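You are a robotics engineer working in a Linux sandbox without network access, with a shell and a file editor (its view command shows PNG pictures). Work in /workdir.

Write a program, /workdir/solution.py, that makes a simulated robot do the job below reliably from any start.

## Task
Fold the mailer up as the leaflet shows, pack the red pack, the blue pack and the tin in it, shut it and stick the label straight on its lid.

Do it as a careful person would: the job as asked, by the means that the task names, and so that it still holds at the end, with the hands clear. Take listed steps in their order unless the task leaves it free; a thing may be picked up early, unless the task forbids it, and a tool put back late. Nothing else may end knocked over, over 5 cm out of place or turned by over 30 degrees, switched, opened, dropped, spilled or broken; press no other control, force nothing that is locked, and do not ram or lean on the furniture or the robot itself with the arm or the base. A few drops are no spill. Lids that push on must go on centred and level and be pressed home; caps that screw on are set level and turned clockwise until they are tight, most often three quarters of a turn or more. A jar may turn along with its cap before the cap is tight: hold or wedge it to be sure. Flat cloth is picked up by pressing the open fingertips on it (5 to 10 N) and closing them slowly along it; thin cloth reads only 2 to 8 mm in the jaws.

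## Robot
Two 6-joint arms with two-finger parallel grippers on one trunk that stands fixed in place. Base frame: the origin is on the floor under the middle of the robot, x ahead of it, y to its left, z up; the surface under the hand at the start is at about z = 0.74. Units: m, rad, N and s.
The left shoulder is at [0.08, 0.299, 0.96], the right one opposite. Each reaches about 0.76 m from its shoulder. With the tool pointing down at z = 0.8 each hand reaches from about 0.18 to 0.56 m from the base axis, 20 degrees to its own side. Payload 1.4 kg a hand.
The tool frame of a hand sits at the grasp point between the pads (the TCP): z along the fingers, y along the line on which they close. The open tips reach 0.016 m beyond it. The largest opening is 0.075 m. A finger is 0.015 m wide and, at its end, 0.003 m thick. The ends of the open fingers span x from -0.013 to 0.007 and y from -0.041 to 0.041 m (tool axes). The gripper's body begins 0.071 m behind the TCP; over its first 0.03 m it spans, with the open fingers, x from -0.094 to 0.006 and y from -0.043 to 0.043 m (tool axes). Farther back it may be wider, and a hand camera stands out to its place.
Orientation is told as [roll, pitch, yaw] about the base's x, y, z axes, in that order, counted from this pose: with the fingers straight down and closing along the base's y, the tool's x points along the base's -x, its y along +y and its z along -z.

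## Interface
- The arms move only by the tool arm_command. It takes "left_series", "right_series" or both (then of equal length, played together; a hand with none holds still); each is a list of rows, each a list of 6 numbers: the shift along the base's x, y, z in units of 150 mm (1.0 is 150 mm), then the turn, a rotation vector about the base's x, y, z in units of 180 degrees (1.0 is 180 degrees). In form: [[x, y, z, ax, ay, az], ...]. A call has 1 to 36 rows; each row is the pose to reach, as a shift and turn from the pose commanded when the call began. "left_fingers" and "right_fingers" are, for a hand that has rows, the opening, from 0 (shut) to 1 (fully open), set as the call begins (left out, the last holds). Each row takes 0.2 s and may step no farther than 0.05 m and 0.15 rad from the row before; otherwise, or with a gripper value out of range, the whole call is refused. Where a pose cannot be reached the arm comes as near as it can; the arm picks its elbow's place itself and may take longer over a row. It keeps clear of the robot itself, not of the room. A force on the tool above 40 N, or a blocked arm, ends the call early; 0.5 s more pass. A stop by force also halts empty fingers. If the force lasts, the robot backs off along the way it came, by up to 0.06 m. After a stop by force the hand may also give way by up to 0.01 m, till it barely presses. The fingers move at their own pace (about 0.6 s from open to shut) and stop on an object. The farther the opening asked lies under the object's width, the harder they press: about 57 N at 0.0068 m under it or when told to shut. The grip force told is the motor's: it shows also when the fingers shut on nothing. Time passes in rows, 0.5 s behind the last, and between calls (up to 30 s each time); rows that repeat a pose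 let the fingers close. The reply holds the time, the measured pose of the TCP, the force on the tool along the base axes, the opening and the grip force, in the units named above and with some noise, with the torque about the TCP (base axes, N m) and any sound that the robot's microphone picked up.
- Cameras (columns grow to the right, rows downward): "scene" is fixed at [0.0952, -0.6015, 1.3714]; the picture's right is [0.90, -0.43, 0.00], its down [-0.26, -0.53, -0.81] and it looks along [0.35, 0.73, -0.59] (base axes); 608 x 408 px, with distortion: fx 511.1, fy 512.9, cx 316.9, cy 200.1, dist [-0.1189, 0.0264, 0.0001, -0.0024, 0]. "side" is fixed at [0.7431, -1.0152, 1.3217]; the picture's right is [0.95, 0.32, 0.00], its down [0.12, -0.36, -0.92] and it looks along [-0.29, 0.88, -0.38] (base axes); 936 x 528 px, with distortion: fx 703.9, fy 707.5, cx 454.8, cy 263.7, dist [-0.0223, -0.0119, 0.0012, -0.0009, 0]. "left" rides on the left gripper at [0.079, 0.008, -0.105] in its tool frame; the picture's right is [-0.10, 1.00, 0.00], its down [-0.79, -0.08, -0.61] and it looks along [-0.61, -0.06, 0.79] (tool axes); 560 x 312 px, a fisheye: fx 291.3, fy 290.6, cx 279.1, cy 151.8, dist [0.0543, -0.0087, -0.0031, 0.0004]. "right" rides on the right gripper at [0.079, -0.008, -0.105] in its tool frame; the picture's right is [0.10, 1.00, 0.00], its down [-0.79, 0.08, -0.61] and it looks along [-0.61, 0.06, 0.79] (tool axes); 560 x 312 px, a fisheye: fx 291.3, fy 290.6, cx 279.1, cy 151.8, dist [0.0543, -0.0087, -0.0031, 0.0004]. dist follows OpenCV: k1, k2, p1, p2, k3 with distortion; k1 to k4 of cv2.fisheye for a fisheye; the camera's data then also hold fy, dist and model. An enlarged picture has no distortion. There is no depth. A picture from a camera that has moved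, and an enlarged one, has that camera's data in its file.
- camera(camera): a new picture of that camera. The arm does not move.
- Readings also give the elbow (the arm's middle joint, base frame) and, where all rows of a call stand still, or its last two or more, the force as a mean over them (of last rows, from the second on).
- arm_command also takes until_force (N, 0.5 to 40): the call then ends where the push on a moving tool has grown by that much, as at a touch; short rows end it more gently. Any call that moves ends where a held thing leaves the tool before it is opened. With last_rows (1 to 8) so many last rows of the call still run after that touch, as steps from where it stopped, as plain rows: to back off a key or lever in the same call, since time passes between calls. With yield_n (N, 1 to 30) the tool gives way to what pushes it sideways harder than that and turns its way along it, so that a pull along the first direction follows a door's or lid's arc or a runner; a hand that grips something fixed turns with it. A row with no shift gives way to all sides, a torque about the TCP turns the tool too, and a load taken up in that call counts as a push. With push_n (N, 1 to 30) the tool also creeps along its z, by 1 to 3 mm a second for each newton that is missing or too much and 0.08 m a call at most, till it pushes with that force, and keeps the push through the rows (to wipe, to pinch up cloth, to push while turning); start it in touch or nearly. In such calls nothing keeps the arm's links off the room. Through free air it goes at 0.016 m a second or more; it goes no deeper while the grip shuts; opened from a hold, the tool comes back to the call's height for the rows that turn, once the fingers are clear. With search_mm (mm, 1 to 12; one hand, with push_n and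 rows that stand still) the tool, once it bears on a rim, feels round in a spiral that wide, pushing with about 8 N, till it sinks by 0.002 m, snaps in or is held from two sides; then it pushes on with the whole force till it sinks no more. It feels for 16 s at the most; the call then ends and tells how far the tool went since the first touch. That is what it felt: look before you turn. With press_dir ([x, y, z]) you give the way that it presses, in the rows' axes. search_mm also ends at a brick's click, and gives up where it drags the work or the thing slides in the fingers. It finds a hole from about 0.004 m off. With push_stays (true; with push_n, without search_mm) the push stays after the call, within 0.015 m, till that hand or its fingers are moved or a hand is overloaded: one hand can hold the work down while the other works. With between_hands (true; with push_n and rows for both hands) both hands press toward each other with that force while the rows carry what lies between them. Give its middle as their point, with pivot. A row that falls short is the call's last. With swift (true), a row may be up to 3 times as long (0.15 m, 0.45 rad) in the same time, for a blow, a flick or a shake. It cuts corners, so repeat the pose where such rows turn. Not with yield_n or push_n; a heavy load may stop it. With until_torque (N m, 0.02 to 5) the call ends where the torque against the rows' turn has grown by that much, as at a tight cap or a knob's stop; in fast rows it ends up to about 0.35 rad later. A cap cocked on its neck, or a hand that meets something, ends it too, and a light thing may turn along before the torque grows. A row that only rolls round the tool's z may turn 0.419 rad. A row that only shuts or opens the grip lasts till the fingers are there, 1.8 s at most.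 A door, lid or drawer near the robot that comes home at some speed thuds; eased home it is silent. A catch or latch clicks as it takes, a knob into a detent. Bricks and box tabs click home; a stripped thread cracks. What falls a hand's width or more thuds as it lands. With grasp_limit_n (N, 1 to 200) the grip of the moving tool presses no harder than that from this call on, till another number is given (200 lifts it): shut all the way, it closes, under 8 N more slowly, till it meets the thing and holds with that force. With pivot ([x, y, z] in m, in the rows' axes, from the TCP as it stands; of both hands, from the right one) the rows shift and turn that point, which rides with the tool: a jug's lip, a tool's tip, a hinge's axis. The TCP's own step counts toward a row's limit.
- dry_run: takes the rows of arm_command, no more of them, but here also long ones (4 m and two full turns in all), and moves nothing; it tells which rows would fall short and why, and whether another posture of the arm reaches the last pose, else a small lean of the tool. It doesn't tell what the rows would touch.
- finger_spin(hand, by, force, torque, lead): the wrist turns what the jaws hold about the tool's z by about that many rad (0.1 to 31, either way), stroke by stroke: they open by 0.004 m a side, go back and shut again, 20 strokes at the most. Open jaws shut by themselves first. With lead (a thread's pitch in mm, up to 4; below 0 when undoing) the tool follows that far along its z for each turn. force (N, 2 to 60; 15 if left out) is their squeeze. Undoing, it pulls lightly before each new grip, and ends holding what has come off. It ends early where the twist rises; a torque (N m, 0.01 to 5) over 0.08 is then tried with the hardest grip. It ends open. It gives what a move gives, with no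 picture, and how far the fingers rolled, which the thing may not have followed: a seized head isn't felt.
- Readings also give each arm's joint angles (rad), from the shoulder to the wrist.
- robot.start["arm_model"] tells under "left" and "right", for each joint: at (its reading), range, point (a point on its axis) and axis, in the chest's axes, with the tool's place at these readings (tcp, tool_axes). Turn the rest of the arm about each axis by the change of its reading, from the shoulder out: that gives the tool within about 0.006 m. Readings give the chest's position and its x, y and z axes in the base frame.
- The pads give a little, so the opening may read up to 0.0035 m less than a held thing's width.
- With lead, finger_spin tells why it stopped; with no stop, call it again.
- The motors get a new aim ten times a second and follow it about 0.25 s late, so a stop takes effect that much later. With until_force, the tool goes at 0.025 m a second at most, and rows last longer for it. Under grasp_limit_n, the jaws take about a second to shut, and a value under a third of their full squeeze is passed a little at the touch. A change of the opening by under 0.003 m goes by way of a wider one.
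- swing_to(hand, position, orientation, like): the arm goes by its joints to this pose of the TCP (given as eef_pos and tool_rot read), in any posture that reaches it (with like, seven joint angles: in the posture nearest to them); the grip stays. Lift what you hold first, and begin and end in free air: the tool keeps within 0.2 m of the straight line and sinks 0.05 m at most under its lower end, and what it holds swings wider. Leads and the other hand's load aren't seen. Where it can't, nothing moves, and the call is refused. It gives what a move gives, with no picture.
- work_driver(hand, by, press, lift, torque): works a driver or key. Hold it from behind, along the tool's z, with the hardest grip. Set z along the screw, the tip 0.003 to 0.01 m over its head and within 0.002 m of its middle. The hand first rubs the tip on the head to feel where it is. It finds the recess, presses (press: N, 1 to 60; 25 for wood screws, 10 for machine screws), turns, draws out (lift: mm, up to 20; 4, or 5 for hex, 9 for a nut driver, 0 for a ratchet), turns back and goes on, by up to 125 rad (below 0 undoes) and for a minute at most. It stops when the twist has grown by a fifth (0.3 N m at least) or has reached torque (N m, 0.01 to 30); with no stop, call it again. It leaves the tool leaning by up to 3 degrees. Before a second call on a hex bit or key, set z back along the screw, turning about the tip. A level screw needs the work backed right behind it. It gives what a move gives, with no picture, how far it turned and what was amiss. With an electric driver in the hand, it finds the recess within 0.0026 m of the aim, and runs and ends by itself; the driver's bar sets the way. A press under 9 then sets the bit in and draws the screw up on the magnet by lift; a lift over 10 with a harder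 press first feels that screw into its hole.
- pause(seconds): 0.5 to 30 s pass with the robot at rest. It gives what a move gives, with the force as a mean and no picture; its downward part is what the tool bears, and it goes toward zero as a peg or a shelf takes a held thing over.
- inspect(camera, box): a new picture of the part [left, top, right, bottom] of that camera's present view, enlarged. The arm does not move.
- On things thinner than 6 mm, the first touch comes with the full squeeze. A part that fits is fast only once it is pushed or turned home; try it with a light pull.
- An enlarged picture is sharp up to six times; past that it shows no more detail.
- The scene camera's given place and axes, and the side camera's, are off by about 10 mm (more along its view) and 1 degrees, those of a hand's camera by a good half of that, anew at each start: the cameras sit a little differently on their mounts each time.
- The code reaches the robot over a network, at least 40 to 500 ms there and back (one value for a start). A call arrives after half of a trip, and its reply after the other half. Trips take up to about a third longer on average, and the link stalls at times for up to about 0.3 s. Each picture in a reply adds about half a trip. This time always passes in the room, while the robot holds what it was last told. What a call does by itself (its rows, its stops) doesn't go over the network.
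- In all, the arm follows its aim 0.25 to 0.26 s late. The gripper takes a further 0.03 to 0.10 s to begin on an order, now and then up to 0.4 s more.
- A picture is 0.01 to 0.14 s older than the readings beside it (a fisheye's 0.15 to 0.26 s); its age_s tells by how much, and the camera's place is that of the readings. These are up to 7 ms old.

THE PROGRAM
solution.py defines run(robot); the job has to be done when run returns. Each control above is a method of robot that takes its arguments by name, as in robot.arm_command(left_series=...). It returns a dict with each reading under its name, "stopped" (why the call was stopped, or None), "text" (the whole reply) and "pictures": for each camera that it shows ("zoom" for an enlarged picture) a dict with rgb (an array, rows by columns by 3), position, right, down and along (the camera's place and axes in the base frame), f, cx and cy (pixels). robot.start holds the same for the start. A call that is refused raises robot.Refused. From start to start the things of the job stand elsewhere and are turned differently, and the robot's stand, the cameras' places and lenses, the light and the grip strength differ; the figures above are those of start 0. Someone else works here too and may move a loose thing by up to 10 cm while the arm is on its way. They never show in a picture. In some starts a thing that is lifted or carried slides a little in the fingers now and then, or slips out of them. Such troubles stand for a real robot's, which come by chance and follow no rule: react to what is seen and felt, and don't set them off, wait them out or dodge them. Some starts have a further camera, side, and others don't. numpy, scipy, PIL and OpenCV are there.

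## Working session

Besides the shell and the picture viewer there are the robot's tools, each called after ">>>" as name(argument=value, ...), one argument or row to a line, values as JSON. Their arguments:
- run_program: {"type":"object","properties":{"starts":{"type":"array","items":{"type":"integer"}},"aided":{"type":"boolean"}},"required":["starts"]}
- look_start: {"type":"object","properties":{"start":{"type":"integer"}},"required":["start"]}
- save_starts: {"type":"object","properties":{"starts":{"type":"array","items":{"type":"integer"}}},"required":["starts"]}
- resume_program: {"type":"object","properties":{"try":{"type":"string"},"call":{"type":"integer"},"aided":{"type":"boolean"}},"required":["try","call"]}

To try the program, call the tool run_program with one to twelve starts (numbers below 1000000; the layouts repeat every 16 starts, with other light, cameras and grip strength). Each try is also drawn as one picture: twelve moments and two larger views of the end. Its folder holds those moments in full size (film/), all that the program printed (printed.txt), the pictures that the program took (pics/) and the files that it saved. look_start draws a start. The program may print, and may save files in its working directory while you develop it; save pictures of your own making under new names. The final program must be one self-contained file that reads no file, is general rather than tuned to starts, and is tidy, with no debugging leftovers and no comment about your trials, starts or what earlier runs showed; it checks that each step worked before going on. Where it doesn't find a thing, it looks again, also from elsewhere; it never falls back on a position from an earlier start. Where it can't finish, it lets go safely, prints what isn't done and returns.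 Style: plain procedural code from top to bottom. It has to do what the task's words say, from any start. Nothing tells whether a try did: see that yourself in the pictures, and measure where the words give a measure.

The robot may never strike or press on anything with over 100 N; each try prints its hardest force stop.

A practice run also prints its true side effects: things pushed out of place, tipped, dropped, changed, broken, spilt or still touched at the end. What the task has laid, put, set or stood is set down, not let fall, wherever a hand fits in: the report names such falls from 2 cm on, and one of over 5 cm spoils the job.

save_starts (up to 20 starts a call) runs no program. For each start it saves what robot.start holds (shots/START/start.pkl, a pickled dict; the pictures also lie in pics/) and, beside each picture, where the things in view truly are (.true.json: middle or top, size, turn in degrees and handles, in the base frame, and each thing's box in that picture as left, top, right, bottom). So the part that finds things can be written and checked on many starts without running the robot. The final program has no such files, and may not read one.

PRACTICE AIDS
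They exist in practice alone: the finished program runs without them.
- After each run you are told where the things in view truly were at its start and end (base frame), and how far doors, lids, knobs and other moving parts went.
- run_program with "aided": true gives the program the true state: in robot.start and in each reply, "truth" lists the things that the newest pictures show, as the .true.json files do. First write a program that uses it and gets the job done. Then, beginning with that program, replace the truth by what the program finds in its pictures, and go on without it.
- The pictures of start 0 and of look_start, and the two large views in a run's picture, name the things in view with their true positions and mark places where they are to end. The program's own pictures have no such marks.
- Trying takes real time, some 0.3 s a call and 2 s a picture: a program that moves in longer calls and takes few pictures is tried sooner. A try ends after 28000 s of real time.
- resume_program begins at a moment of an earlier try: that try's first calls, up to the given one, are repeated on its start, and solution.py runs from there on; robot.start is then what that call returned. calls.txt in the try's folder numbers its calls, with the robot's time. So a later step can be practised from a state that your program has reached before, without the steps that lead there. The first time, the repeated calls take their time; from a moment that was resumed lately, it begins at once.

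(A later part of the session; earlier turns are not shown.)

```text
truly, parts that move: mailer front wall turns from 90 (shut) to 0 (open) degrees: 0 at the start, -0.2 to 142.4 on the way, 89 at the end; mailer left lid wing turns from 90 (shut) to 0 (open) degrees: 0 at the start, 0 to 163.9 on the way, 93.2 at the end; mailer left back ear turns from 90 (shut) to 0 (open) degrees: 0 at the start, -21.3 to 162.2 on the way, 89.5 at the end; mailer back wall turns from 90 (shut) to 0 (open) degrees: -0 at the start, -0.2 to 145.1 on the way, 91.3 at the end; mailer right front ear turns from 90 (shut) to 0 (open) degrees: -0 at the start, -15.4 to 161.3 on the way, 89.5 at the end; mailer right outer wall turns from 90 (shut) to 0 (open) degrees: -0 at the start, -0 to 90.5 on the way, 89.6 at the end; mailer left front ear turns from 90 (shut) to 0 (open) degrees: -0 at the start, -2.5 to 160.9 on the way, 89.5 at the end; mailer left outer wall turns from 90 (shut) to 0 (open) degrees: -0 at the start, -4.5 to 90.4 on the way, 89.6 at the end
The mailer is folded, packed, shut and labelled.

start 103: the program ran to its end; ended at 1201 s after 622 calls; force stops 1, the hardest at 84 N; side effects: none; picture: runs/092_start103/film.png
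truly, at the start (base frame, m): mailer middle [0.412, 0.121, 0.741], turned -105.0 degrees; red pack middle [0.377, 0.404, 0.751], turned 148.0 degrees; mailer inside top [0.415, 0.12, 0.743], turned -105.0 degrees; blue pack middle [0.506, 0.407, 0.751], turned 56.0 degrees; tin middle [0.689, 0.348, 0.75], turned 22.0 degrees; label middle [0.386, -0.252, 0.815], turned -103.0 degrees; mailer right front ear middle [0.299, 0.03, 0.741], turned to -0.0 degrees (shut 90.0, open 0.0); mailer left front ear middle [0.362, 0.256, 0.741], turned to -0.0 degrees (shut 90.0, open 0.0); mailer right inner wall middle [0.361, -0.062, 0.741], turned to 0.0 degrees (shut 90.0, open 0.0); mailer right wall top middle [0.37, -0.031, 0.741], turned to 0.0 degrees (shut 90.0, open 0.0); mailer right outer wall middle [0.378, 0.0, 0.741], turned to -0.0 degrees (shut 90.0, open 0.0); mailer left wall top middle [0.453, 0.272, 0.741], turned to 0.0 degrees (shut 90.0, open 0.0); mailer left inner wall middle [0.462, 0.303, 0.741], turned to 0.0 degrees (shut 90.0, open 0.0); mailer left outer wall middle [0.445, 0.241, 0.741], turned to -0.0 degrees (shut 90.0, open 0.0); mailer front wall middle [0.329, 0.143, 0.741], turned to 0.0 degrees (shut 90.0, open 0.0); mailer right back ear middle [0.462, -0.015, 0.741], turned to 0.0 degrees (shut 90.0, open 0.0)
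truly, at the end (base frame, m): mailer middle [0.401, 0.015, 0.741], turned -71.0 degrees; red pack middle [0.398, 0.061, 0.754], turned -163.0 degrees; mailer inside top [0.405, 0.016, 0.743], turned -71.0 degrees; blue pack middle [0.409, 0.02, 0.754], turned 17.0 degrees; tin middle [0.422, -0.025, 0.753], turned -50.0 degrees; label middle [0.543, -0.185, 0.74], turned 178.0 degrees; mailer right wall top middle [0.432, -0.072, 0.8], turned to 87.1 degrees (shut 90.0, open 0.0); mailer left wall top middle [0.371, 0.103, 0.8], turned to 82.9 degrees (shut 90.0, open 0.0); mailer right outer wall middle [0.433, -0.076, 0.771], turned to 89.5 degrees (shut 90.0, open 0.0); mailer right lid wing middle [0.429, -0.063, 0.776], turned to 93.8 degrees (shut 90.0, open 0.0); mailer right inner wall middle [0.431, -0.069, 0.771], turned to 92.1 degrees (shut 90.0, open 0.0); mailer right front ear middle [0.402, -0.083, 0.77], turned to 89.5 degrees (shut 90.0, open 0.0); mailer right back ear middle [0.461, -0.062, 0.769], turned to 89.5 degrees (shut 90.0, open 0.0); mailer left outer wall middle [0.37, 0.106, 0.771], turned to 89.6 degrees (shut 90.0, open 0.0); mailer left lid wing middle [0.374, 0.094, 0.776], turned to 92.8 degrees (shut 90.0, open 0.0); label feeder middle [0.424, -0.261, 0.777], turned -103.0 degrees
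truly, parts that move: mailer right front ear turns from 90 (shut) to 0 (open) degrees: -0 at the start, -15 to 161.6 on the way, 89.5 at the end; mailer left front ear turns from 90 (shut) to 0 (open) degrees: -0 at the start, -10.1 to 159.1 on the way, 89.5 at the end; mailer right inner wall turns from 90 (shut) to 0 (open) degrees: 0 at the start, 0 to 112.8 on the way, 92.1 at the end; mailer right wall top turns from 90 (shut) to 0 (open) degrees: 0 at the start, -0.1 to 97.1 on the way, 87.1 at the end; mailer right outer wall turns from 90 (shut) to 0 (open) degrees: -0 at the start, -0.1 to 90.5 on the way, 89.5 at the end; mailer left wall top turns from 90 (shut) to 0 (open) degrees: 0 at the start, -1.4 to 97.8 on the way, 82.9 at the end; mailer left inner wall turns from 90 (shut) to 0 (open) degrees: 0 at the start, -0.3 to 109.9 on the way, 96.3 at the end; mailer left outer wall turns from 90 (shut) to 0 (open) degrees: -0 at the start, -2.6 to 90.4 on the way, 89.6 at the end
Trouble: the label is not seen on the lid
Trouble: the label is not seen on the lid
Trouble: the label is not seen on the lid
Trouble: the label is not seen on the lid
Trouble: the label is not seen on the lid
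Trouble: the label is not seen on the lid
Not done: stick the label on, press the label down

start 104: the program ran to its end; ended at 846 s after 457 calls; force stops 0; side effects: none; picture: runs/092_start104/film.png
truly, at the start (base frame, m): mailer middle [0.491, -0.023, 0.741], turned 50.0 degrees; red pack middle [0.407, 0.306, 0.751], turned 70.0 degrees; mailer inside top [0.488, -0.021, 0.743], turned 50.0 degrees; blue pack middle [0.498, 0.305, 0.751], turned -70.0 degrees; tin middle [0.6, 0.319, 0.75], turned -130.0 degrees; label middle [0.577, -0.296, 0.815], turned -59.0 degrees; mailer left lid wing middle [0.293, 0.004, 0.741], turned to 0.0 degrees (shut 90.0, open 0.0); mailer tuck flap middle [0.299, 0.136, 0.741], turned to -0.0 degrees (shut 90.0, open 0.0); mailer right lid wing middle [0.427, 0.167, 0.741], turned to 0.0 degrees (shut 90.0, open 0.0); mailer left back ear middle [0.352, -0.06, 0.741], turned to 0.0 degrees (shut 90.0, open 0.0); mailer lid middle [0.361, 0.085, 0.741], turned to -0.0 degrees (shut 90.0, open 0.0); mailer left wall top middle [0.391, -0.145, 0.741], turned to 0.0 degrees (shut 90.0, open 0.0); mailer left inner wall middle [0.371, -0.169, 0.741], turned to 0.0 degrees (shut 90.0, open 0.0); mailer left outer wall middle [0.412, -0.12, 0.741], turned to -0.0 degrees (shut 90.0, open 0.0); mailer right back ear middle [0.501, 0.121, 0.741], turned to 0.0 degrees (shut 90.0, open 0.0); mailer back wall middle [0.425, 0.031, 0.741], turned to -0.0 degrees (shut 90.0, open 0.0)
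truly, at the end (base frame, m): mailer middle [0.415, -0.003, 0.741], turned -78.0 degrees; red pack middle [0.415, 0.049, 0.754], turned 7.0 degrees; mailer inside top [0.419, -0.002, 0.743], turned -78.0 degrees; blue pack middle [0.423, -0.001, 0.754], turned 7.0 degrees; tin middle [0.426, -0.047, 0.753], turned 153.0 degrees; label middle [0.42, -0.014, 0.799], turned -78.0 degrees; mailer left wall top middle [0.395, 0.088, 0.8], turned to 84.0 degrees (shut 90.0, open 0.0); mailer left outer wall middle [0.395, 0.091, 0.771], turned to 89.5 degrees (shut 90.0, open 0.0); mailer left lid wing middle [0.398, 0.079, 0.776], turned to 92.3 degrees (shut 90.0, open 0.0); mailer left inner wall middle [0.396, 0.084, 0.772], turned to 95.2 degrees (shut 90.0, open 0.0); mailer left front ear middle [0.364, 0.081, 0.77], turned to 89.5 degrees (shut 90.0, open 0.0); mailer left back ear middle [0.426, 0.094, 0.769], turned to 89.5 degrees (shut 90.0, open 0.0); mailer lid middle [0.415, -0.003, 0.797], turned to 91.1 degrees (shut 90.0, open 0.0); mailer front wall middle [0.359, -0.015, 0.77], turned to 88.5 degrees (shut 90.0, open 0.0); mailer tuck flap middle [0.362, -0.014, 0.769], turned to 88.5 degrees (shut 90.0, open 0.0); mailer back wall middle [0.47, 0.009, 0.771], turned to 91.3 degrees (shut 90.0, open 0.0)
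truly, parts that move: mailer left lid wing turns from 90 (shut) to 0 (open) degrees: 0 at the start, 0 to 162.3 on the way, 92.3 at the end; mailer tuck flap turns from 90 (shut) to 0 (open) degrees: -0 at the start, -0.7 to 121 on the way, 88.5 at the end; mailer right lid wing turns from 90 (shut) to 0 (open) degrees: 0 at the start, 0 to 164.6 on the way, 93.3 at the end; mailer left back ear turns from 90 (shut) to 0 (open) degrees: 0 at the start, -21.1 to 159.5 on the way, 89.5 at the end; mailer lid turns from 90 (shut) to 0 (open) degrees: -0 at the start, -3 to 91.4 on the way, 91.1 at the end; mailer left wall top turns from 90 (shut) to 0 (open) degrees: 0 at the start, -1 to 98.3 on the way, 84 at the end; mailer left inner wall turns from 90 (shut) to 0 (open) degrees: 0 at the start, -0.2 to 109.2 on the way, 95.2 at the end; mailer left outer wall turns from 90 (shut) to 0 (open) degrees: -0 at the start, -2.6 to 90.3 on the way, 89.5 at the end
The mailer is folded, packed, shut and labelled.

start 105: the program ran to its end; ended at 923 s after 503 calls; force stops 0; side effects: none; picture: runs/092_start105/film.png
truly, at the start (base frame, m): mailer middle [0.472, 0.045, 0.741], turned 138.0 degrees; red pack middle [0.471, 0.291, 0.751], turned -143.0 degrees; mailer inside top [0.469, 0.042, 0.743], turned 138.0 degrees; blue pack middle [0.687, 0.133, 0.751], turned 175.0 degrees; tin middle [0.612, 0.272, 0.75], turned -129.0 degrees; label middle [0.682, -0.321, 0.815], turned -52.0 degrees; mailer right inner wall middle [0.331, 0.171, 0.741], turned to 0.0 degrees (shut 90.0, open 0.0); mailer right wall top middle [0.355, 0.15, 0.741], turned to 0.0 degrees (shut 90.0, open 0.0); mailer right front ear middle [0.441, 0.186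, 0.741], turned to -0.0 degrees (shut 90.0, open 0.0); mailer right outer wall middle [0.379, 0.128, 0.741], turned to -0.0 degrees (shut 90.0, open 0.0); mailer right back ear middle [0.328, 0.061, 0.741], turned to 0.0 degrees (shut 90.0, open 0.0); mailer right lid wing middle [0.279, -0.011, 0.741], turned to 0.0 degrees (shut 90.0, open 0.0); mailer tuck flap middle [0.305, -0.141, 0.741], turned to -0.0 degrees (shut 90.0, open 0.0); mailer lid middle [0.359, -0.081, 0.741], turned to -0.0 degrees (shut 90.0, open 0.0); mailer front wall middle [0.529, 0.108, 0.741], turned to 0.0 degrees (shut 90.0, open 0.0); mailer back wall middle [0.415, -0.019, 0.741], turned to -0.0 degrees (shut 90.0, open 0.0)
truly, at the end (base frame, m): mailer middle [0.41, 0.021, 0.741], turned -79.0 degrees; red pack middle [0.413, 0.066, 0.754], turned -172.0 degrees; mailer inside top [0.414, 0.021, 0.743], turned -79.0 degrees; blue pack middle [0.421, 0.024, 0.754], turned -172.0 degrees; tin middle [0.419, -0.023, 0.753], turned 155.0 degrees; label middle [0.418, 0.012, 0.799], turned -78.0 degrees; mailer left wall top middle [0.393, 0.112, 0.8], turned to 83.3 degrees (shut 90.0, open 0.0); mailer left outer wall middle [0.392, 0.115, 0.771], turned to 89.6 degrees (shut 90.0, open 0.0); mailer left lid wing middle [0.395, 0.103, 0.776], turned to 92.8 degrees (shut 90.0, open 0.0); mailer left inner wall middle [0.394, 0.108, 0.772], turned to 95.9 degrees (shut 90.0, open 0.0); mailer left front ear middle [0.362, 0.106, 0.77], turned to 89.5 degrees (shut 90.0, open 0.0); mailer left back ear middle [0.423, 0.117, 0.769], turned to 89.5 degrees (shut 90.0, open 0.0); mailer lid middle [0.41, 0.021, 0.797], turned to 91.1 degrees (shut 90.0, open 0.0); mailer front wall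 middle [0.354, 0.01, 0.77], turned to 89.0 degrees (shut 90.0, open 0.0); mailer tuck flap middle [0.357, 0.011, 0.769], turned to 88.5 degrees (shut 90.0, open 0.0); mailer back wall middle [0.465, 0.031, 0.771], turned to 91.3 degrees (shut 90.0, open 0.0)
truly, parts that move: mailer right inner wall turns from 90 (shut) to 0 (open) degrees: 0 at the start, 0 to 109.1 on the way, 95 at the end; mailer right wall top turns from 90 (shut) to 0 (open) degrees: 0 at the start, -0.1 to 97.9 on the way, 84.2 at the end; mailer right front ear turns from 90 (shut) to 0 (open) degrees: -0 at the start, -16.1 to 160.6 on the way, 89.5 at the end; mailer right outer wall turns from 90 (shut) to 0 (open) degrees: -0 at the start, -0 to 90.5 on the way, 89.5 at the end; mailer right back ear turns from 90 (shut) to 0 (open) degrees: 0 at the start, -14.9 to 154.7 on the way, 89.5 at the end; mailer right lid wing turns from 90 (shut) to 0 (open) degrees: 0 at the start, 0 to 163.8 on the way, 92.3 at the end; mailer tuck flap turns from 90 (shut) to 0 (open) degrees: -0 at the start, -0.4 to 121.5 on the way, 88.5 at the end; mailer lid turns from 90 (shut) to 0 (open) degrees: -0 at the start, -3.4 to 91.1 on the way, 91.1 at the end
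The mailer is folded, packed, shut and labelled.

start 106: the program ran to its end; ended at 914 s after 470 calls; force stops 0; side effects: none; picture: runs/092_start106/film.png
truly, at the start (base frame, m): mailer middle [0.356, 0.07, 0.741], turned -82.0 degrees; red pack middle [0.371, 0.382, 0.751], turned -5.0 degrees; mailer inside top [0.36, 0.07, 0.743], turned -82.0 degrees; blue pack middle [0.496, 0.364, 0.751], turned 75.0 degrees; tin middle [0.607, 0.333, 0.75], turned 4.0 degrees; label middle [0.583, -0.236, 0.815], turned -94.0 degrees; mailer right front ear middle [0.288, -0.058, 0.741], turned to -0.0 degrees (shut 90.0, open 0.0); mailer front wall middle [0.271, 0.059, 0.741], turned to 0.0 degrees (shut 90.0, open 0.0); mailer right outer wall middle [0.372, -0.054, 0.741], turned to -0.0 degrees (shut 90.0, open 0.0); mailer right wall top middle [0.376, -0.086, 0.741], turned to 0.0 degrees (shut 90.0, open 0.0); mailer right inner wall middle [0.381, -0.118, 0.741], turned to 0.0 degrees (shut 90.0, open 0.0); mailer right back ear middle [0.455, -0.035, 0.741], turned to 0.0 degrees (shut 90.0, open 0.0); mailer left inner wall middle [0.331, 0.257, 0.741], turned to 0.0 degrees (shut 90.0, open 0.0); mailer left wall top middle [0.335, 0.226, 0.741], turned to 0.0 degrees (shut 90.0, open 0.0); mailer back wall middle [0.441, 0.081, 0.741], turned to -0.0 degrees (shut 90.0, open 0.0); mailer left front ear middle [0.257, 0.175, 0.741], turned to -0.0 degrees (shut 90.0, open 0.0)
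truly, at the end (base frame, m): mailer middle [0.407, -0.006, 0.741], turned -79.0 degrees; red pack middle [0.408, 0.047, 0.754], turned 8.0 degrees; mailer inside top [0.411, -0.005, 0.743], turned -79.0 degrees; blue pack middle [0.416, -0.005, 0.754], turned 8.0 degrees; tin middle [0.418, -0.056, 0.753], turned -75.0 degrees; label middle [0.407, -0.021, 0.799], turned -80.0 degrees; mailer left wall top middle [0.389, 0.085, 0.8], turned to 80.2 degrees (shut 90.0, open 0.0); mailer left outer wall middle [0.389, 0.088, 0.771], turned to 89.6 degrees (shut 90.0, open 0.0); mailer left lid wing middle [0.391, 0.076, 0.776], turned to 92.1 degrees (shut 90.0, open 0.0); mailer left inner wall middle [0.39, 0.081, 0.772], turned to 99.0 degrees (shut 90.0, open 0.0); mailer left front ear middle [0.358, 0.079, 0.77], turned to 89.5 degrees (shut 90.0, open 0.0); mailer left back ear middle [0.42, 0.091, 0.769], turned to 89.5 degrees (shut 90.0, open 0.0); mailer lid middle [0.407, -0.006, 0.797], turned to 91.1 degrees (shut 90.0, open 0.0); red cord tip middle [0.377, -0.414, 0.746], turned -90.0 degrees; mailer front wall middle [0.351, -0.017, 0.77], turned to 89.0 degrees (shut 90.0, open 0.0); mailer tuck flap middle [0.354, -0.016, 0.769], turned to 88.5 degrees (shut 90.0, open 0.0)
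truly, parts that move: mailer right front ear turns from 90 (shut) to 0 (open) degrees: -0 at the start, -1.9 to 162 on the way, 89.5 at the end; mailer front wall turns from 90 (shut) to 0 (open) degrees: 0 at the start, -0.1 to 141.4 on the way, 89 at the end; mailer right outer wall turns from 90 (shut) to 0 (open) degrees: -0 at the start, -0.7 to 90.5 on the way, 89.6 at the end; mailer right wall top turns from 90 (shut) to 0 (open) degrees: 0 at the start, -1.4 to 96.9 on the way, 81.1 at the end; mailer right inner wall turns from 90 (shut) to 0 (open) degrees: 0 at the start, -0.1 to 109.2 on the way, 98.1 at the end; mailer right back ear turns from 90 (shut) to 0 (open) degrees: 0 at the start, -15.8 to 155.9 on the way, 89.5 at the end; mailer left inner wall turns from 90 (shut) to 0 (open) degrees: 0 at the start, 0 to 103.7 on the way, 99 at the end; mailer left wall top turns from 90 (shut) to 0 (open) degrees: 0 at the start, 0 to 95.6 on the way, 80.2 at the end
Trouble: the right wall did not lock
The mailer is folded, packed, shut and labelled.

start 107: the program ran to its end; ended at 960 s after 560 calls; force stops 0; side effects: none; picture: runs/092_start107/film.png
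truly, at the start (base frame, m): mailer middle [0.467, 0.008, 0.741], turned -26.0 degrees; red pack middle [0.327, 0.259, 0.751], turned 151.0 degrees; mailer inside top [0.468, 0.011, 0.743], turned -26.0 degrees; blue pack middle [0.402, 0.386, 0.751], turned -127.0 degrees; tin middle [0.622, 0.399, 0.75], turned 32.0 degrees; label middle [0.32, -0.168, 0.815], turned -118.0 degrees; mailer left front ear middle [0.324, -0.017, 0.741], turned to -0.0 degrees (shut 90.0, open 0.0); mailer left wall top middle [0.325, 0.076, 0.741], turned to 0.0 degrees (shut 90.0, open 0.0); mailer left outer wall middle [0.354, 0.062, 0.741], turned to -0.0 degrees (shut 90.0, open 0.0); mailer left inner wall middle [0.296, 0.09, 0.741], turned to 0.0 degrees (shut 90.0, open 0.0); label feeder middle [0.354, -0.187, 0.777], turned -118.0 degrees; mailer front wall middle [0.429, -0.069, 0.741], turned to 0.0 degrees (shut 90.0, open 0.0); mailer left back ear middle [0.398, 0.135, 0.741], turned to 0.0 degrees (shut 90.0, open 0.0); mailer left lid wing middle [0.446, 0.207, 0.741], turned to 0.0 degrees (shut 90.0, open 0.0); mailer back wall middle [0.504, 0.085, 0.741], turned to -0.0 degrees (shut 90.0, open 0.0); mailer right front ear middle [0.535, -0.119, 0.741], turned to -0.0 degrees (shut 90.0, open 0.0)
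truly, at the end (base frame, m): mailer middle [0.394, 0.028, 0.741], turned -77.0 degrees; red pack middle [0.395, 0.079, 0.754], turned -171.0 degrees; blue pack middle [0.406, 0.033, 0.754], turned -169.0 degrees; tin middle [0.409, -0.013, 0.753], turned -45.0 degrees; label middle [0.396, 0.011, 0.799], turned -78.0 degrees; mailer left wall top middle [0.374, 0.118, 0.8], turned to 82.2 degrees (shut 90.0, open 0.0); mailer left outer wall middle [0.373, 0.121, 0.771], turned to 89.6 degrees (shut 90.0, open 0.0); mailer left lid wing middle [0.376, 0.109, 0.776], turned to 92.6 degrees (shut 90.0, open 0.0); mailer left inner wall middle [0.375, 0.114, 0.772], turned to 97.0 degrees (shut 90.0, open 0.0); mailer left front ear middle [0.342, 0.111, 0.77], turned to 89.5 degrees (shut 90.0, open 0.0); mailer left back ear middle [0.404, 0.125, 0.769], turned to 89.5 degrees (shut 90.0, open 0.0); mailer lid middle [0.395, 0.028, 0.797], turned to 91.1 degrees (shut 90.0, open 0.0); label feeder middle [0.354, -0.187, 0.777], turned -119.0 degrees; red cord tip middle [0.377, -0.414, 0.746], turned -90.0 degrees; mailer front wall middle [0.339, 0.015, 0.77], turned to 88.6 degrees (shut 90.0, open 0.0); mailer tuck flap middle [0.342, 0.016, 0.769], turned to 88.5 degrees (shut 90.0, open 0.0)
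truly, parts that move: mailer left front ear turns from 90 (shut) to 0 (open) degrees: -0 at the start, -10.8 to 162.7 on the way, 89.5 at the end; mailer left wall top turns from 90 (shut) to 0 (open) degrees: 0 at the start, -1.3 to 93.5 on the way, 82.2 at the end; mailer left outer wall turns from 90 (shut) to 0 (open) degrees: -0 at the start, -4.7 to 90.4 on the way, 89.6 at the end; mailer left inner wall turns from 90 (shut) to 0 (open) degrees: 0 at the start, -0.3 to 110.9 on the way, 97 at the end; mailer front wall turns from 90 (shut) to 0 (open) degrees: 0 at the start, 0 to 141.1 on the way, 88.6 at the end; mailer left back ear turns from 90 (shut) to 0 (open) degrees: 0 at the start, -20.4 to 157.1 on the way, 89.5 at the end; mailer left lid wing turns from 90 (shut) to 0 (open) degrees: 0 at the start, 0 to 162.8 on the way, 92.6 at the end; mailer back wall turns from 90 (shut) to 0 (open) degrees: -0 at the start, -0.5 to 144.7 on the way, 91.3 at the end
Trouble: the right hand fell short of [0.362 0.185 0.783]
Trouble: the right hand fell short of [0.362 0.184 0.783]
The mailer is folded, packed, shut and labelled.

start 108: the program ran to its end; ended at 769 s after 438 calls; force stops 0; side effects: none; picture: runs/092_start108/film.png
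truly, at the start (base frame, m): mailer middle [0.352, 0.043, 0.741], turned -74.0 degrees; red pack middle [0.355, 0.411, 0.751], turned -101.0 degrees; mailer inside top [0.356, 0.044, 0.743], turned -74.0 degrees; blue pack middle [0.44, 0.308, 0.751], turned 23.0 degrees; tin middle [0.558, 0.309, 0.75], turned 139.0 degrees; label middle [0.511, -0.24, 0.815], turned -55.0 degrees; mailer front wall middle [0.27, 0.02, 0.741], turned to 0.0 degrees (shut 90.0, open 0.0); mailer left inner wall middle [0.3, 0.225, 0.741], turned to 0.0 degrees (shut 90.0, open 0.0); mailer right front ear middle [0.304, -0.093, 0.741], turned to -0.0 degrees (shut 90.0, open 0.0); mailer left wall top middle [0.309, 0.194, 0.741], turned to 0.0 degrees (shut 90.0, open 0.0); mailer left outer wall middle [0.318, 0.163, 0.741], turned to -0.0 degrees (shut 90.0, open 0.0); mailer right outer wall middle [0.387, -0.077, 0.741], turned to -0.0 degrees (shut 90.0, open 0.0); mailer right wall top middle [0.396, -0.108, 0.741], turned to 0.0 degrees (shut 90.0, open 0.0); mailer left front ear middle [0.239, 0.133, 0.741], turned to -0.0 degrees (shut 90.0, open 0.0); mailer left back ear middle [0.401, 0.179, 0.741], turned to 0.0 degrees (shut 90.0, open 0.0); mailer right inner wall middle [0.404, -0.139, 0.741], turned to 0.0 degrees (shut 90.0, open 0.0)
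truly, at the end (base frame, m): mailer middle [0.389, 0.004, 0.741], turned -77.0 degrees; red pack middle [0.389, 0.057, 0.754], turned -170.0 degrees; mailer inside top [0.393, 0.005, 0.743], turned -77.0 degrees; blue pack middle [0.401, 0.008, 0.754], turned 11.0 degrees; tin middle [0.404, -0.039, 0.753], turned 61.0 degrees; label middle [0.392, -0.007, 0.799], turned -77.0 degrees; mailer left wall top middle [0.368, 0.094, 0.8], turned to 82.8 degrees (shut 90.0, open 0.0); mailer left outer wall middle [0.367, 0.097, 0.771], turned to 89.6 degrees (shut 90.0, open 0.0); mailer left lid wing middle [0.37, 0.086, 0.776], turned to 91.7 degrees (shut 90.0, open 0.0); mailer left inner wall middle [0.369, 0.09, 0.772], turned to 96.4 degrees (shut 90.0, open 0.0); mailer left front ear middle [0.337, 0.087, 0.77], turned to 89.5 degrees (shut 90.0, open 0.0); mailer left back ear middle [0.398, 0.101, 0.769], turned to 89.5 degrees (shut 90.0, open 0.0); mailer lid middle [0.39, 0.004, 0.797], turned to 91.1 degrees (shut 90.0, open 0.0); red cord tip middle [0.377, -0.414, 0.746], turned -90.0 degrees; mailer front wall middle [0.334, -0.009, 0.77], turned to 89.0 degrees (shut 90.0, open 0.0); mailer tuck flap middle [0.337, -0.009, 0.769], turned to 88.5 degrees (shut 90.0, open 0.0)
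truly, parts that move: mailer front wall turns from 90 (shut) to 0 (open) degrees: 0 at the start, 0 to 141.8 on the way, 89 at the end; mailer left inner wall turns from 90 (shut) to 0 (open) degrees: 0 at the start, -0.4 to 109.4 on the way, 96.4 at the end; mailer right front ear turns from 90 (shut) to 0 (open) degrees: -0 at the start, -14.8 to 162.1 on the way, 89.5 at the end; mailer left wall top turns from 90 (shut) to 0 (open) degrees: 0 at the start, -1.5 to 98 on the way, 82.8 at the end; mailer left outer wall turns from 90 (shut) to 0 (open) degrees: -0 at the start, -6.1 to 90.4 on the way, 89.6 at the end; mailer right outer wall turns from 90 (shut) to 0 (open) degrees: -0 at the start, -1.2 to 90.5 on the way, 89.5 at the end; mailer right wall top turns from 90 (shut) to 0 (open) degrees: 0 at the start, -0.2 to 97.4 on the way, 84.5 at the end; mailer left front ear turns from 90 (shut) to 0 (open) degrees: -0 at the start, -12.6 to 157.9 on the way, 89.5 at the end
The mailer is folded, packed, shut and labelled.

start 109: the program ran to its end; ended at 879 s after 456 calls; force stops 0; side effects: none; picture: runs/092_start109/film.png
truly, at the start (base frame, m): mailer middle [0.463, 0.002, 0.741], turned -108.0 degrees; red pack middle [0.392, 0.255, 0.751], turned -168.0 degrees; mailer inside top [0.467, 0.001, 0.743], turned -108.0 degrees; blue pack middle [0.532, 0.354, 0.751], turned -139.0 degrees; tin middle [0.651, 0.321, 0.75], turned -114.0 degrees; label middle [0.44, -0.283, 0.815], turned -96.0 degrees; mailer left front ear middle [0.419, 0.139, 0.741], turned to -0.0 degrees (shut 90.0, open 0.0); mailer right front ear middle [0.348, -0.084, 0.741], turned to -0.0 degrees (shut 90.0, open 0.0); mailer front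 wall middle [0.382, 0.028, 0.741], turned to 0.0 degrees (shut 90.0, open 0.0); mailer right outer wall middle [0.425, -0.117, 0.741], turned to -0.0 degrees (shut 90.0, open 0.0); mailer right wall top middle [0.416, -0.148, 0.741], turned to 0.0 degrees (shut 90.0, open 0.0); mailer right inner wall middle [0.406, -0.178, 0.741], turned to 0.0 degrees (shut 90.0, open 0.0); mailer left inner wall middle [0.521, 0.182, 0.741], turned to 0.0 degrees (shut 90.0, open 0.0); mailer left wall top middle [0.511, 0.152, 0.741], turned to 0.0 degrees (shut 90.0, open 0.0); mailer left outer wall middle [0.501, 0.121, 0.741], turned to -0.0 degrees (shut 90.0, open 0.0); mailer right back ear middle [0.508, -0.136, 0.741], turned to 0.0 degrees (shut 90.0, open 0.0)
truly, at the end (base frame, m): mailer middle [0.424, 0.026, 0.741], turned -78.0 degrees; red pack middle [0.424, 0.078, 0.754], turned -173.0 degrees; mailer inside top [0.428, 0.027, 0.743], turned -78.0 degrees; blue pack middle [0.434, 0.031, 0.754], turned -171.0 degrees; tin middle [0.436, -0.016, 0.753], turned 168.0 degrees; label middle [0.429, 0.012, 0.799], turned -78.0 degrees; mailer left wall top middle [0.404, 0.117, 0.8], turned to 82.8 degrees (shut 90.0, open 0.0); mailer left outer wall middle [0.403, 0.12, 0.771], turned to 89.6 degrees (shut 90.0, open 0.0); mailer left lid wing middle [0.406, 0.108, 0.776], turned to 92.3 degrees (shut 90.0, open 0.0); mailer left inner wall middle [0.405, 0.113, 0.772], turned to 96.4 degrees (shut 90.0, open 0.0); mailer left front ear middle [0.373, 0.11, 0.77], turned to 89.5 degrees (shut 90.0, open 0.0); mailer left back ear middle [0.434, 0.123, 0.769], turned to 89.5 degrees (shut 90.0, open 0.0); mailer lid middle [0.424, 0.026, 0.797], turned to 91.1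 degrees (shut 90.0, open 0.0); mailer front wall middle [0.368, 0.014, 0.77], turned to 89.0 degrees (shut 90.0, open 0.0); mailer tuck flap middle [0.371, 0.015, 0.769], turned to 88.5 degrees (shut 90.0, open 0.0); mailer back wall middle [0.479, 0.038, 0.771], turned to 91.3 degrees (shut 90.0, open 0.0)
truly, parts that move: mailer left front ear turns from 90 (shut) to 0 (open) degrees: -0 at the start, -14.5 to 162.5 on the way, 89.5 at the end; mailer right front ear turns from 90 (shut) to 0 (open) degrees: -0 at the start, -15 to 161.4 on the way, 89.5 at the end; mailer front wall turns from 90 (shut) to 0 (open) degrees: 0 at the start, 0 to 142.5 on the way, 89 at the end; mailer right outer wall turns from 90 (shut) to 0 (open) degrees: -0 at the start, -0.1 to 90.5 on the way, 89.6 at the end; mailer right wall top turns from 90 (shut) to 0 (open) degrees: 0 at the start, -0.2 to 97.3 on the way, 83.2 at the end; mailer right inner wall turns from 90 (shut) to 0 (open) degrees: 0 at the start, 0 to 109.2 on the way, 96.1 at the end; mailer left inner wall turns from 90 (shut) to 0 (open) degrees: 0 at the start, 0 to 109.3 on the way, 96.4 at the end; mailer left wall top turns from 90 (shut) to 0 (open) degrees: 0 at the start, -1.2 to 97.9 on the way, 82.8 at the end
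The mailer is folded, packed, shut and labelled.

start 110: the program ran to its end; ended at 923 s after 489 calls; force stops 0; side effects: none; picture: runs/092_start110/film.png
truly, at the start (base frame, m): mailer middle [0.399, 0.04, 0.741], turned -114.0 degrees; red pack middle [0.607, 0.182, 0.751], turned -65.0 degrees; mailer inside top [0.403, 0.038, 0.743], turned -114.0 degrees; blue pack middle [0.618, 0.369, 0.751], turned -1.0 degrees; tin middle [0.352, 0.306, 0.75], turned 37.0 degrees; label middle [0.418, -0.31, 0.815], turned -64.0 degrees; mailer right wall top middle [0.336, -0.105, 0.741], turned to 0.0 degrees (shut 90.0, open 0.0); mailer right outer wall middle [0.349, -0.075, 0.741], turned to -0.0 degrees (shut 90.0, open 0.0); mailer right inner wall middle [0.323, -0.134, 0.741], turned to 0.0 degrees (shut 90.0, open 0.0); mailer right front ear middle [0.275, -0.034, 0.741], turned to -0.0 degrees (shut 90.0, open 0.0); mailer right back ear middle [0.429, -0.102, 0.741], turned to 0.0 degrees (shut 90.0, open 0.0); mailer left front ear middle [0.369, 0.181, 0.741], turned to -0.0 degrees (shut 90.0, open 0.0); mailer left outer wall middle [0.449, 0.154, 0.741], turned to -0.0 degrees (shut 90.0, open 0.0); mailer left wall top middle [0.462, 0.184, 0.741], turned to 0.0 degrees (shut 90.0, open 0.0); mailer front wall middle [0.321, 0.074, 0.741], turned to 0.0 degrees (shut 90.0, open 0.0); mailer left inner wall middle [0.475, 0.213, 0.741], turned to 0.0 degrees (shut 90.0, open 0.0)
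truly, at the end (base frame, m): mailer middle [0.4, -0.001, 0.741], turned -78.0 degrees; red pack middle [0.401, 0.052, 0.754], turned 8.0 degrees; mailer inside top [0.404, 0.0, 0.743], turned -78.0 degrees; blue pack middle [0.405, 0.002, 0.754], turned 10.0 degrees; tin middle [0.413, -0.046, 0.753], turned -42.0 degrees; label middle [0.403, -0.016, 0.799], turned -79.0 degrees; mailer left wall top middle [0.381, 0.09, 0.8], turned to 83.3 degrees (shut 90.0, open 0.0); mailer left outer wall middle [0.38, 0.093, 0.771], turned to 89.6 degrees (shut 90.0, open 0.0); mailer left lid wing middle [0.383, 0.082, 0.776], turned to 91.0 degrees (shut 90.0, open 0.0); mailer left inner wall middle [0.382, 0.086, 0.772], turned to 95.9 degrees (shut 90.0, open 0.0); mailer left front ear middle [0.35, 0.083, 0.77], turned to 89.5 degrees (shut 90.0, open 0.0); mailer left back ear middle [0.411, 0.096, 0.769], turned to 89.5 degrees (shut 90.0, open 0.0); mailer lid middle [0.401, -0.001, 0.797], turned to 91.1 degrees (shut 90.0, open 0.0); label feeder middle [0.453, -0.293, 0.777], turned -64.0 degrees; red cord tip middle [0.377, -0.414, 0.746], turned -90.0 degrees; mailer front wall middle [0.345, -0.013, 0.77], turned to 89.0 degrees (shut 90.0, open 0.0)
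truly, parts that move: mailer right wall top turns from 90 (shut) to 0 (open) degrees: 0 at the start, -0.2 to 97.9 on the way, 81.5 at the end; mailer right outer wall turns from 90 (shut) to 0 (open) degrees: -0 at the start, -0 to 90.5 on the way, 89.6 at the end; mailer right inner wall turns from 90 (shut) to 0 (open) degrees: 0 at the start, 0 to 109.6 on the way, 97.7 at the end; mailer right front ear turns from 90 (shut) to 0 (open) degrees: -0 at the start, -14.9 to 160.9 on the way, 89.5 at the end; mailer right back ear turns from 90 (shut) to 0 (open) degrees: 0 at the start, -15.8 to 153.5 on the way, 89.5 at the end; mailer left front ear turns from 90 (shut) to 0 (open) degrees: -0 at the start, -2.4 to 161.2 on the way, 89.5 at the end; mailer left outer wall turns from 90 (shut) to 0 (open) degrees: -0 at the start, -6.7 to 90.4 on the way, 89.6 at the end; mailer left wall top turns from 90 (shut) to 0 (open) degrees: 0 at the start, -1.1 to 98.1 on the way, 83.3 at the end
The mailer is folded, packed, shut and labelled.

start 111: the program ran to its end; ended at 814 s after 471 calls; force stops 0; side effects: none; picture: runs/092_start111/film.png
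truly, at the start (base frame, m): mailer middle [0.476, 0.121, 0.741], turned 154.0 degrees; red pack middle [0.379, 0.353, 0.751], turned -146.0 degrees; mailer inside top [0.474, 0.118, 0.743], turned 154.0 degrees; blue pack middle [0.593, 0.334, 0.751], turned -27.0 degrees; tin middle [0.283, 0.35, 0.75], turned 170.0 degrees; label middle [0.347, -0.381, 0.815], turned -52.0 degrees; mailer right lid wing middle [0.306, 0.014, 0.741], turned to 0.0 degrees (shut 90.0, open 0.0); mailer right back ear middle [0.333, 0.097, 0.741], turned to 0.0 degrees (shut 90.0, open 0.0); mailer lid middle [0.402, -0.031, 0.741], turned to -0.0 degrees (shut 90.0, open 0.0); mailer tuck flap middle [0.367, -0.103, 0.741], turned to -0.0 degrees (shut 90.0, open 0.0); mailer back wall middle [0.438, 0.044, 0.741], turned to -0.0 degrees (shut 90.0, open 0.0); mailer right outer wall middle [0.363, 0.176, 0.741], turned to -0.0 degrees (shut 90.0, open 0.0); mailer right wall top middle [0.334, 0.19, 0.741], turned to 0.0 degrees (shut 90.0, open 0.0); mailer right inner wall middle [0.305, 0.204, 0.741], turned to 0.0 degrees (shut 90.0, open 0.0); mailer right front ear middle [0.407, 0.248, 0.741], turned to -0.0 degrees (shut 90.0, open 0.0); mailer left lid wing middle [0.497, -0.078, 0.741], turned to 0.0 degrees (shut 90.0, open 0.0)
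truly, at the end (base frame, m): mailer middle [0.377, -0.002, 0.741], turned -75.0 degrees; red pack middle [0.375, 0.047, 0.754], turned -167.0 degrees; mailer inside top [0.381, -0.001, 0.743], turned -75.0 degrees; blue pack middle [0.388, 0.001, 0.754], turned 10.0 degrees; label middle [0.389, -0.019, 0.799], turned -77.0 degrees; mailer left wall top middle [0.352, 0.087, 0.8], turned to 80.9 degrees (shut 90.0, open 0.0); mailer left outer wall middle [0.352, 0.09, 0.771], turned to 89.6 degrees (shut 90.0, open 0.0); mailer left lid wing middle [0.355, 0.078, 0.776], turned to 92.2 degrees (shut 90.0, open 0.0); mailer left inner wall middle [0.353, 0.083, 0.772], turned to 98.3 degrees (shut 90.0, open 0.0); mailer left front ear middle [0.321, 0.078, 0.77], turned to 89.5 degrees (shut 90.0, open 0.0); mailer left back ear middle [0.382, 0.095, 0.769], turned to 89.5 degrees (shut 90.0, open 0.0); label feeder middle [0.378, -0.357, 0.777], turned -52.0 degrees; mailer lid middle [0.377, -0.002, 0.797], turned to 91.1 degrees (shut 90.0, open 0.0); mailer front wall middle [0.322, -0.017, 0.77], turned to 89.0 degrees (shut 90.0, open 0.0); mailer tuck flap middle [0.325, -0.017, 0.769], turned to 88.5 degrees (shut 90.0, open 0.0); mailer back wall middle [0.431, 0.012, 0.771], turned to 91.3 degrees (shut 90.0, open 0.0)
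truly, parts that move: mailer right lid wing turns from 90 (shut) to 0 (open) degrees: 0 at the start, 0 to 164.3 on the way, 93.4 at the end; mailer right back ear turns from 90 (shut) to 0 (open) degrees: 0 at the start, -22.1 to 152.9 on the way, 89.5 at the end; mailer lid turns from 90 (shut) to 0 (open) degrees: -0 at the start, -3.2 to 91.1 on the way, 91.1 at the end; mailer tuck flap turns from 90 (shut) to 0 (open) degrees: -0 at the start, -0.7 to 144.6 on the way, 88.5 at the end; mailer back wall turns from 90 (shut) to 0 (open) degrees: -0 at the start, -0.2 to 145.3 on the way, 91.3 at the end; mailer right outer wall turns from 90 (shut) to 0 (open) degrees: -0 at the start, -1.9 to 90.5 on the way, 89.6 at the end; mailer right wall top turns from 90 (shut) to 0 (open) degrees: 0 at the start, -0.1 to 97.9 on the way, 82.1 at the end; mailer right inner wall turns from 90 (shut) to 0 (open) degrees: 0 at the start, 0 to 109 on the way, 97.2 at the end
The mailer is folded, packed, shut and labelled.
```

```bash
cd /workdir && ls runs/092_start103 && ls runs/092_start103/pics | tail -62 | tr '\n' ' ' && grep -n -i "stop\|left the" runs/092_start103/calls.txt | cut -c1-260 | head; sed -n 455,520p runs/092_start103/calls.txt | cut -c1-150
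```

```text
calls.txt
film
film.png
pics
printed.txt
solution.py
580_scene.json 580_scene.png 592_left.json 592_left.png 593_right.json 593_right.png 594_scene.json 594_scene.png 596_left.json 596_left.png 597_right.json 597_right.png 598_scene.json 598_scene.png 600_left.json 600_left.png 601_right.json 601_right.png 602_scene.json 602_scene.png 617_left.json 617_left.png 618_right.json 618_right.png 619_scene.json 619_scene.png 621_left.json 621_left.png 622_right.json 622_right.png 623_scene.json 623_scene.png 625_left.json 625_left.png 626_right.json 626_right.png 627_scene.json 627_scene.png 641_left.json 641_left.png 642_right.json 642_right.png 643_scene.json 643_scene.png 645_left.json 645_left.png 646_right.json 646_right.png 647_scene.json 647_scene.png 649_left.json 649_left.png 650_right.json 650_right.png 651_scene.json 651_scene.png 663_left.json 663_left.png 664_right.json 664_right.png 665_scene.json 665_scene.png 455 896.2 s arm_command
456 897.6 s arm_command
457 901.5 s arm_command
458 903.5 s arm_command
459 904.5 s arm_command
460 905.6 s arm_command
461 906.6 s arm_command
462 907.8 s arm_command
463 909.0 s arm_command
464 910.5 s arm_command
465 911.9 s arm_command
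466 913.1 s arm_command
467 914.3 s arm_command
468 916.7 s arm_command
469 921.5 s arm_command
470 923.7 s arm_command
471 925.8 s arm_command
472 927.8 s arm_command
473 930.8 s arm_command
474 932.8 s arm_command
475 933.1 s camera
476 933.5 s camera
477 934.0 s camera
478 937.0 s arm_command
479 940.8 s arm_command
480 942.1 s pause
481 942.4 s camera
482 949.4 s arm_command
483 950.4 s arm_command
484 951.8 s arm_command
485 953.0 s arm_command
486 954.4 s arm_command
487 958.6 s arm_command
488 959.6 s swing_to
489 962.0 s arm_command
490 962.3 s camera
491 963.7 s arm_command
492 964.7 s arm_command
493 967.7 s arm_command
494 968.7 s swing_to
495 971.9 s arm_command
496 973.1 s arm_command
497 974.7 s arm_command
498 976.9 s arm_command
499 983.7 s arm_command
500 985.1 s arm_command
501 987.5 s arm_command
502 989.3 s arm_command
503 989.6 s camera
504 990.0 s camera
505 990.5 s camera
506 992.5 s arm_command
507 992.8 s camera
508 993.2 s camera
509 993.6 s camera
510 995.5 s arm_command
511 995.8 s camera
512 996.2 s camera
513 996.7 s camera
514 999.7 s arm_command
515 1006.2 s arm_command
516 1007.2 s arm_command
517 1008.2 s arm_command
518 1011.2 s arm_command
519 1014.4 s arm_command
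520 1015.6 s arm_command
```

```bash
cd /workdir && cat src/g_sides.py
```

```text
# ---------------------------------------------------------------- the ears and the side walls

SIDE = ('front ear', 'back ear', 'outer', 'top', 'inner')
EAR_LEANS = {
    'front': {-22: (45, -14, 8), 30: (45, -14, 8), 60: (45, -14, 8), 90: (55, -8, 8), 120: (60, -6, 16), 140: (60, -6, 24),
              160: (60, 0, 36)},
    'back': {-22: (10, -5, 45), 30: (10, -7, 46), 60: (15, -18, 47), 90: (25, -26, 47), 120: (33, -28, 45), 140: (38, -28, 44),
             160: (42, -28, 44)}}


def ear_path(hand, wall):
    ear, u = f'{wall} ear {letter(hand)}', 76 if wall == 'back' else -76
    path = [against(hand, ear, {'front': 89, 'back': 89, ear: a}, (u, 127), lean, np.interp(a, [-22, 30, 90, 160], [0, 1.6, 0.9, 1.3]))
            for a, lean in EAR_LEANS[wall].items()]
    return [shift(way(hand, 0, 0.02, 0.005)) @ path[0][0]] + path


def nudge_path(hand):
    """A finger behind a wing nudges the back wall upright, so that its ears lie low."""
    path = [against(hand, 'wing ' + letter(hand), {'back': a}, (175, 112), (-25, back, 45))[0]
            for a, back in ((min(S['angles']['back'], 84) - 12, -10), (96, 0), (78, -8))]
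    aside = shift(way(hand, 0, 0.03, 0))
    return [aside @ path[0], *path, aside @ path[2]]


def front_grip(hand, angle=90):
    """Jaws astride the front wall from above."""
    return carried('front', {'front': angle - 90}, 'floor') @ at(hand, -56.5, 44, 27, -90, 0, 35)


def wedge_path(hand):
    """The shut fingers get under the side wall and push it upright."""
    return [(at(hand, -10, v, w, 0, -22, out), way(hand, 0, *force))
            for v, w, out, force in ((232, 9, 32, (0, 0)), (200, 8, 34, (0, 0)), (192, 32, 35, (-0.5, 1.4)), (173, 60, 40, (-1, 1.2)),
                                     (148, 82, 42, (-1.3, 0.8)), (120, 93, 42, (-2, 0.5)))]


def roll_path(hand, curled=False):
    """The open hand rolls over the wall's top: the inner finger takes the inner wall down, the outer one backs it.

    Each step is (opening, pose, force). A wall that is curled already has to be set upright by the outer finger."""
    if curled:
        stops = [(75, 112, 97, 50, 0, 0), (75, 80, 91, 50, -1.5, 0), (75, 50, 95, 50, -3, 0), (57, 54, 77, 40, -3, 0),
                 (42, 61, 57, 25, -2, -3.5)]
    else:
        stops = [(70, 92, 92, 40, -3, 0), (70, 73, 84, 35, -3, -2.5), (70, 61, 67, 24, -1.5, -4)]
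    stops += [(50, 61, 44, 10, 0, -3), (34, 67, 22, 0, 0, -3), (34, 69, 19, 0, 0, 0.5)]
    return [(opening / 1000, at(hand, -10, v, w, 0, -22, out) @ shift([0, opening / 2000 * side_of(hand), 0]), way(hand, 0, *force))
            for opening, v, w, out, *force in stops]


def side_work(hand):
    nudging = [] if S['locked'] else nudge_path(hand)[:1]
    rolling = [T for _, T, _ in roll_path(hand)[::3]]
    return ear_path(hand, 'front')[::7] + ear_path(hand, 'back')[::2] + nudging + wedge_path(hand)[:3:2] + rolling


def fold_ear(hand, wall):
    step(wall + ' ear')  #DEV
    path = ear_path(hand, wall)
    go(hand, path[0], 0)
    move({hand: path[1:]}, speed=0.08, spin=0.8, wait=12)
    tell('  ear ' + tip(hand))  #DEV
    move({hand: [path[-2][0], raised(path[-3][0], 0.015), raised(path[-3][0], 0.055)]}, spin=0.9)
    S['angles'][f'{wall} ear {letter(hand)}'] = 92


def is_folded(ear, picture):
    """Whether an ear's dark cut edge is seen along the floor's side rather than beyond it."""
    gray = np.log(np.float32(picture['rgb'][..., :2]).mean(2) + 8)
    dark = np.minimum(cv2.dilate(cv2.morphologyEx(gray, cv2.MORPH_BLACKHAT, np.ones((7, 7))), np.ones((5, 5))), 0.5)
    edge = RIM[(RIM_PANEL == list(PANELS).index(ear)) & (np.abs(RIM[:, :2]) > [0.095, 0.105]).all(1)]
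    angles = np.arange(0, 111, 5)
    pixels = np.array([project(picture, app(panel_frames(S['box'], {**S['angles'], ear: a})[ear], edge)) for a in angles])
    scores = np.max([sample(dark, pixels + offset).mean(1) for offset in product((-3, 0, 3), repeat=2)], 0)
    print('   ear seen', ear, scores[angles >= 75].max().round(2), scores[angles < 60].max().round(2)) if S['angles'].get(ear, 0) > 45 else None  #DEV
    return S['angles'].get(ear, 0) > 45 and scores[angles >= 75].max() + 0.035 > scores[angles < 60].max()


def fold_ears(hand, picture):
    """Fold the ears of one side in, and again if they are not seen to stay there."""
    for again in range(3):
        walls = [wall for wall in ('back', 'front')
                 if S['angles'].get('outer ' + letter(hand), 0) < 25 and not is_folded(f'{wall} ear {letter(hand)}', picture)]
        if again and not walls:
            break
        for wall in walls:
            fold_ear(hand, wall)
        if not S['locked']:
            right_back(hand)
        picture = observe()[0]


def press_down(hand, force):
    move({hand: [(aimed(hand), -force * UP)]})


def take_front(hand):
    step('take')  #DEV
    T = front_grip(hand, S['angles']['front'])
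    go(hand, raised(T, 0.045), 0.04)
    move({hand: [T]}, speed=0.07)
    settle([hand], 0.002, 1)
    pinch(hand)
    S['holder'], S['angles']['front'] = hand, 90


def leave_front():
    hand, S['holder'] = S['holder'], None
    if hand:
        press_down(hand, 0)
        release(hand, 0.03, 0.05)


def bring(hand, work, helped=True):
    """Hold the mailer by its front wall, and slide it to where there is room for some work."""
    if S['holder'] == other(hand):
        leave_front()
        observe()
    if helped and not S['holder'] and not has_room({hand: [front_grip(hand)]}, -0.004):
        bring(other(hand), {hand: [front_grip(hand)]}, False)
        leave_front()
        observe()
    grip = front_grip(hand)
    place = best_plan({hand: [(S['angles'], {}, {hand: [grip]}), (S['angles'], {hand: [grip] * 2}, work)]})[1][1]
    if side_of(hand) * (S['box'][1, 3] - place[1]) > 0.02 or aimed(other(hand))[2, 3] < TABLE + 0.15:
        stand_by(other(hand), lying(*place), 0)
    if not S['holder']:
        take_front(hand)
    carry(hand, [grip] * 4, place)


def right_back(hand):
    step('nudge')  #DEV
    path = nudge_path(hand)
    go(hand, path[0], 0)
    move({hand: path[1:3] + path[2:3] * 4 + path[3:]})
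    S['angles']['back'] = 86


def roll_side(hand):
    """The holding hand tilts the mailer, so that the other gets under the side wall and can roll it over the ears."""
    step('side wedge')  #DEV
    outer, top, inner = (f'{name} {letter(hand)}' for name in ('outer', 'top', 'inner'))
    holder, grip, path = other(hand), aimed(other(hand)), wedge_path(hand)
    roll = roll_path(hand, S['angles'].get(top, 0) + S['angles'].get(inner, 0) > 45)
    go(hand, path[0][0], 0)
    S['angles'].update({outer: 50, top: 45, inner: 45})
    tilt = nudge(np.r_[0, 0, 0, S['box'][:3, 0] * side_of(hand) * 0.1], at(holder, 0, 96, 0)[:3, 3])
    move({holder: [grip, tilt @ grip]})
    move({hand: path[1:2]}, speed=0.06)
    move({holder: [(grip, way(holder, 0, -2, -12))]})
    tell('  before wedge ' + tip(hand), [outer, top, inner])  #DEV
    move({hand: path[2:]})
    tell('  wedged ' + tip(hand), [outer, top, inner])  #DEV
    step('side roll')  #DEV
    for opening, stops in groupby(roll, lambda stop: stop[0]):
        S[hand]['opening'] = opening
        move({hand: [stop[1:] for stop in stops]}, speed=0.055)
        tell('  roll ' + tip(hand), ['back', outer, top, inner])  #DEV
    if lag(hand)[2] > 0.02:
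        raise Trouble(f'the {hand} wall did not roll over')


def seat_tabs(hand):
    """Work the inner wall down until its tabs click: grip the side wall askew, right the hand, and let it slide down."""
    opening, lean = 0.0086, 0
    for _ in range(14):
        if lean:
            S[hand]['opening'] = 0.028
            move({hand: [at(hand, -10, 88, 28, 0, -22, lean)]}, speed=0.06)
        S[hand]['opening'] = opening
        move({hand: [aimed(hand), at(hand, -10, 92.3, 25, 0, -22)]}, speed=0.03, spin=0.45)
        width = S['reply'][hand + '_width']
        tell('  righted %.1f %.1f ' % (S['reply'][hand + '_width'] * 1000, S['reply'][hand + '_grip_force']), ['top ' + letter(hand), 'inner ' + letter(hand), 'back'])  #DEV
        if not 0.008 < width < 0.04 or 'click' in S['sounds']:
            break
        lean = 16 if width < 0.0115 else -8
        if lean > 0:
            move({hand: [(at(hand, -10, 92.3, 14, 0, -22), -16 * UP)]}, speed=0.03, wait=1)
            tell('  pinched %.1f %.1f ' % (S['reply'][hand + '_width'] * 1000, S['reply'][hand + '_grip_force']) + tip(hand), ['top ' + letter(hand), 'inner ' + letter(hand), 'back'])  #DEV
            height = lag(hand)[2]
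            opening += 0.0004 if height > 0.002 else -0.0004
            move({hand: [raised(aimed(hand), height - 0.004)]})
        if 'click' in S['sounds']:
            break
    S['angles'].update({f'{name} {letter(hand)}': 90 for name in SIDE})
    release(hand, min(2.5 * width + 0.007, 0.075), 0.075)


def close_side(hand):
    """Fold the ears in on one side, and roll the side wall over them until its tabs click into the floor."""
    step('side hold')  #DEV
    holder, (front_ear, back_ear, outer, top, inner) = other(hand), (f'{name} {letter(hand)}' for name in SIDE)
    bring(holder, {hand: side_work(hand) + ([front_grip(hand)] if hand == 'right' else pack_work()[hand])})
    press_down(holder, 13)
    picture = observe()[0]
    if S['angles'].get(outer, 0) < 78:
        S['sounds'] = ''
        fold_ears(hand, picture)
        mark('ears' + letter(hand))  #DEV
        roll_side(hand)
    else:
        go(hand, at(hand, -10, 84, 75, 0, -22), 0.044)
        move({hand: [at(hand, -10, 84, 22, 0, -22)]}, speed=0.06)
    seat_tabs(hand)
    leave_front()
    observe()
    if S['angles'][outer] < 78 or ('click' not in S['sounds'] and S['attempt'] < 2):
        raise Trouble(f'the {hand} wall did not lock')
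    for name in ('front', front_ear, back_ear, outer, top, inner):
        S['angles'][name] = 90
        S['locked'].add(name)
```

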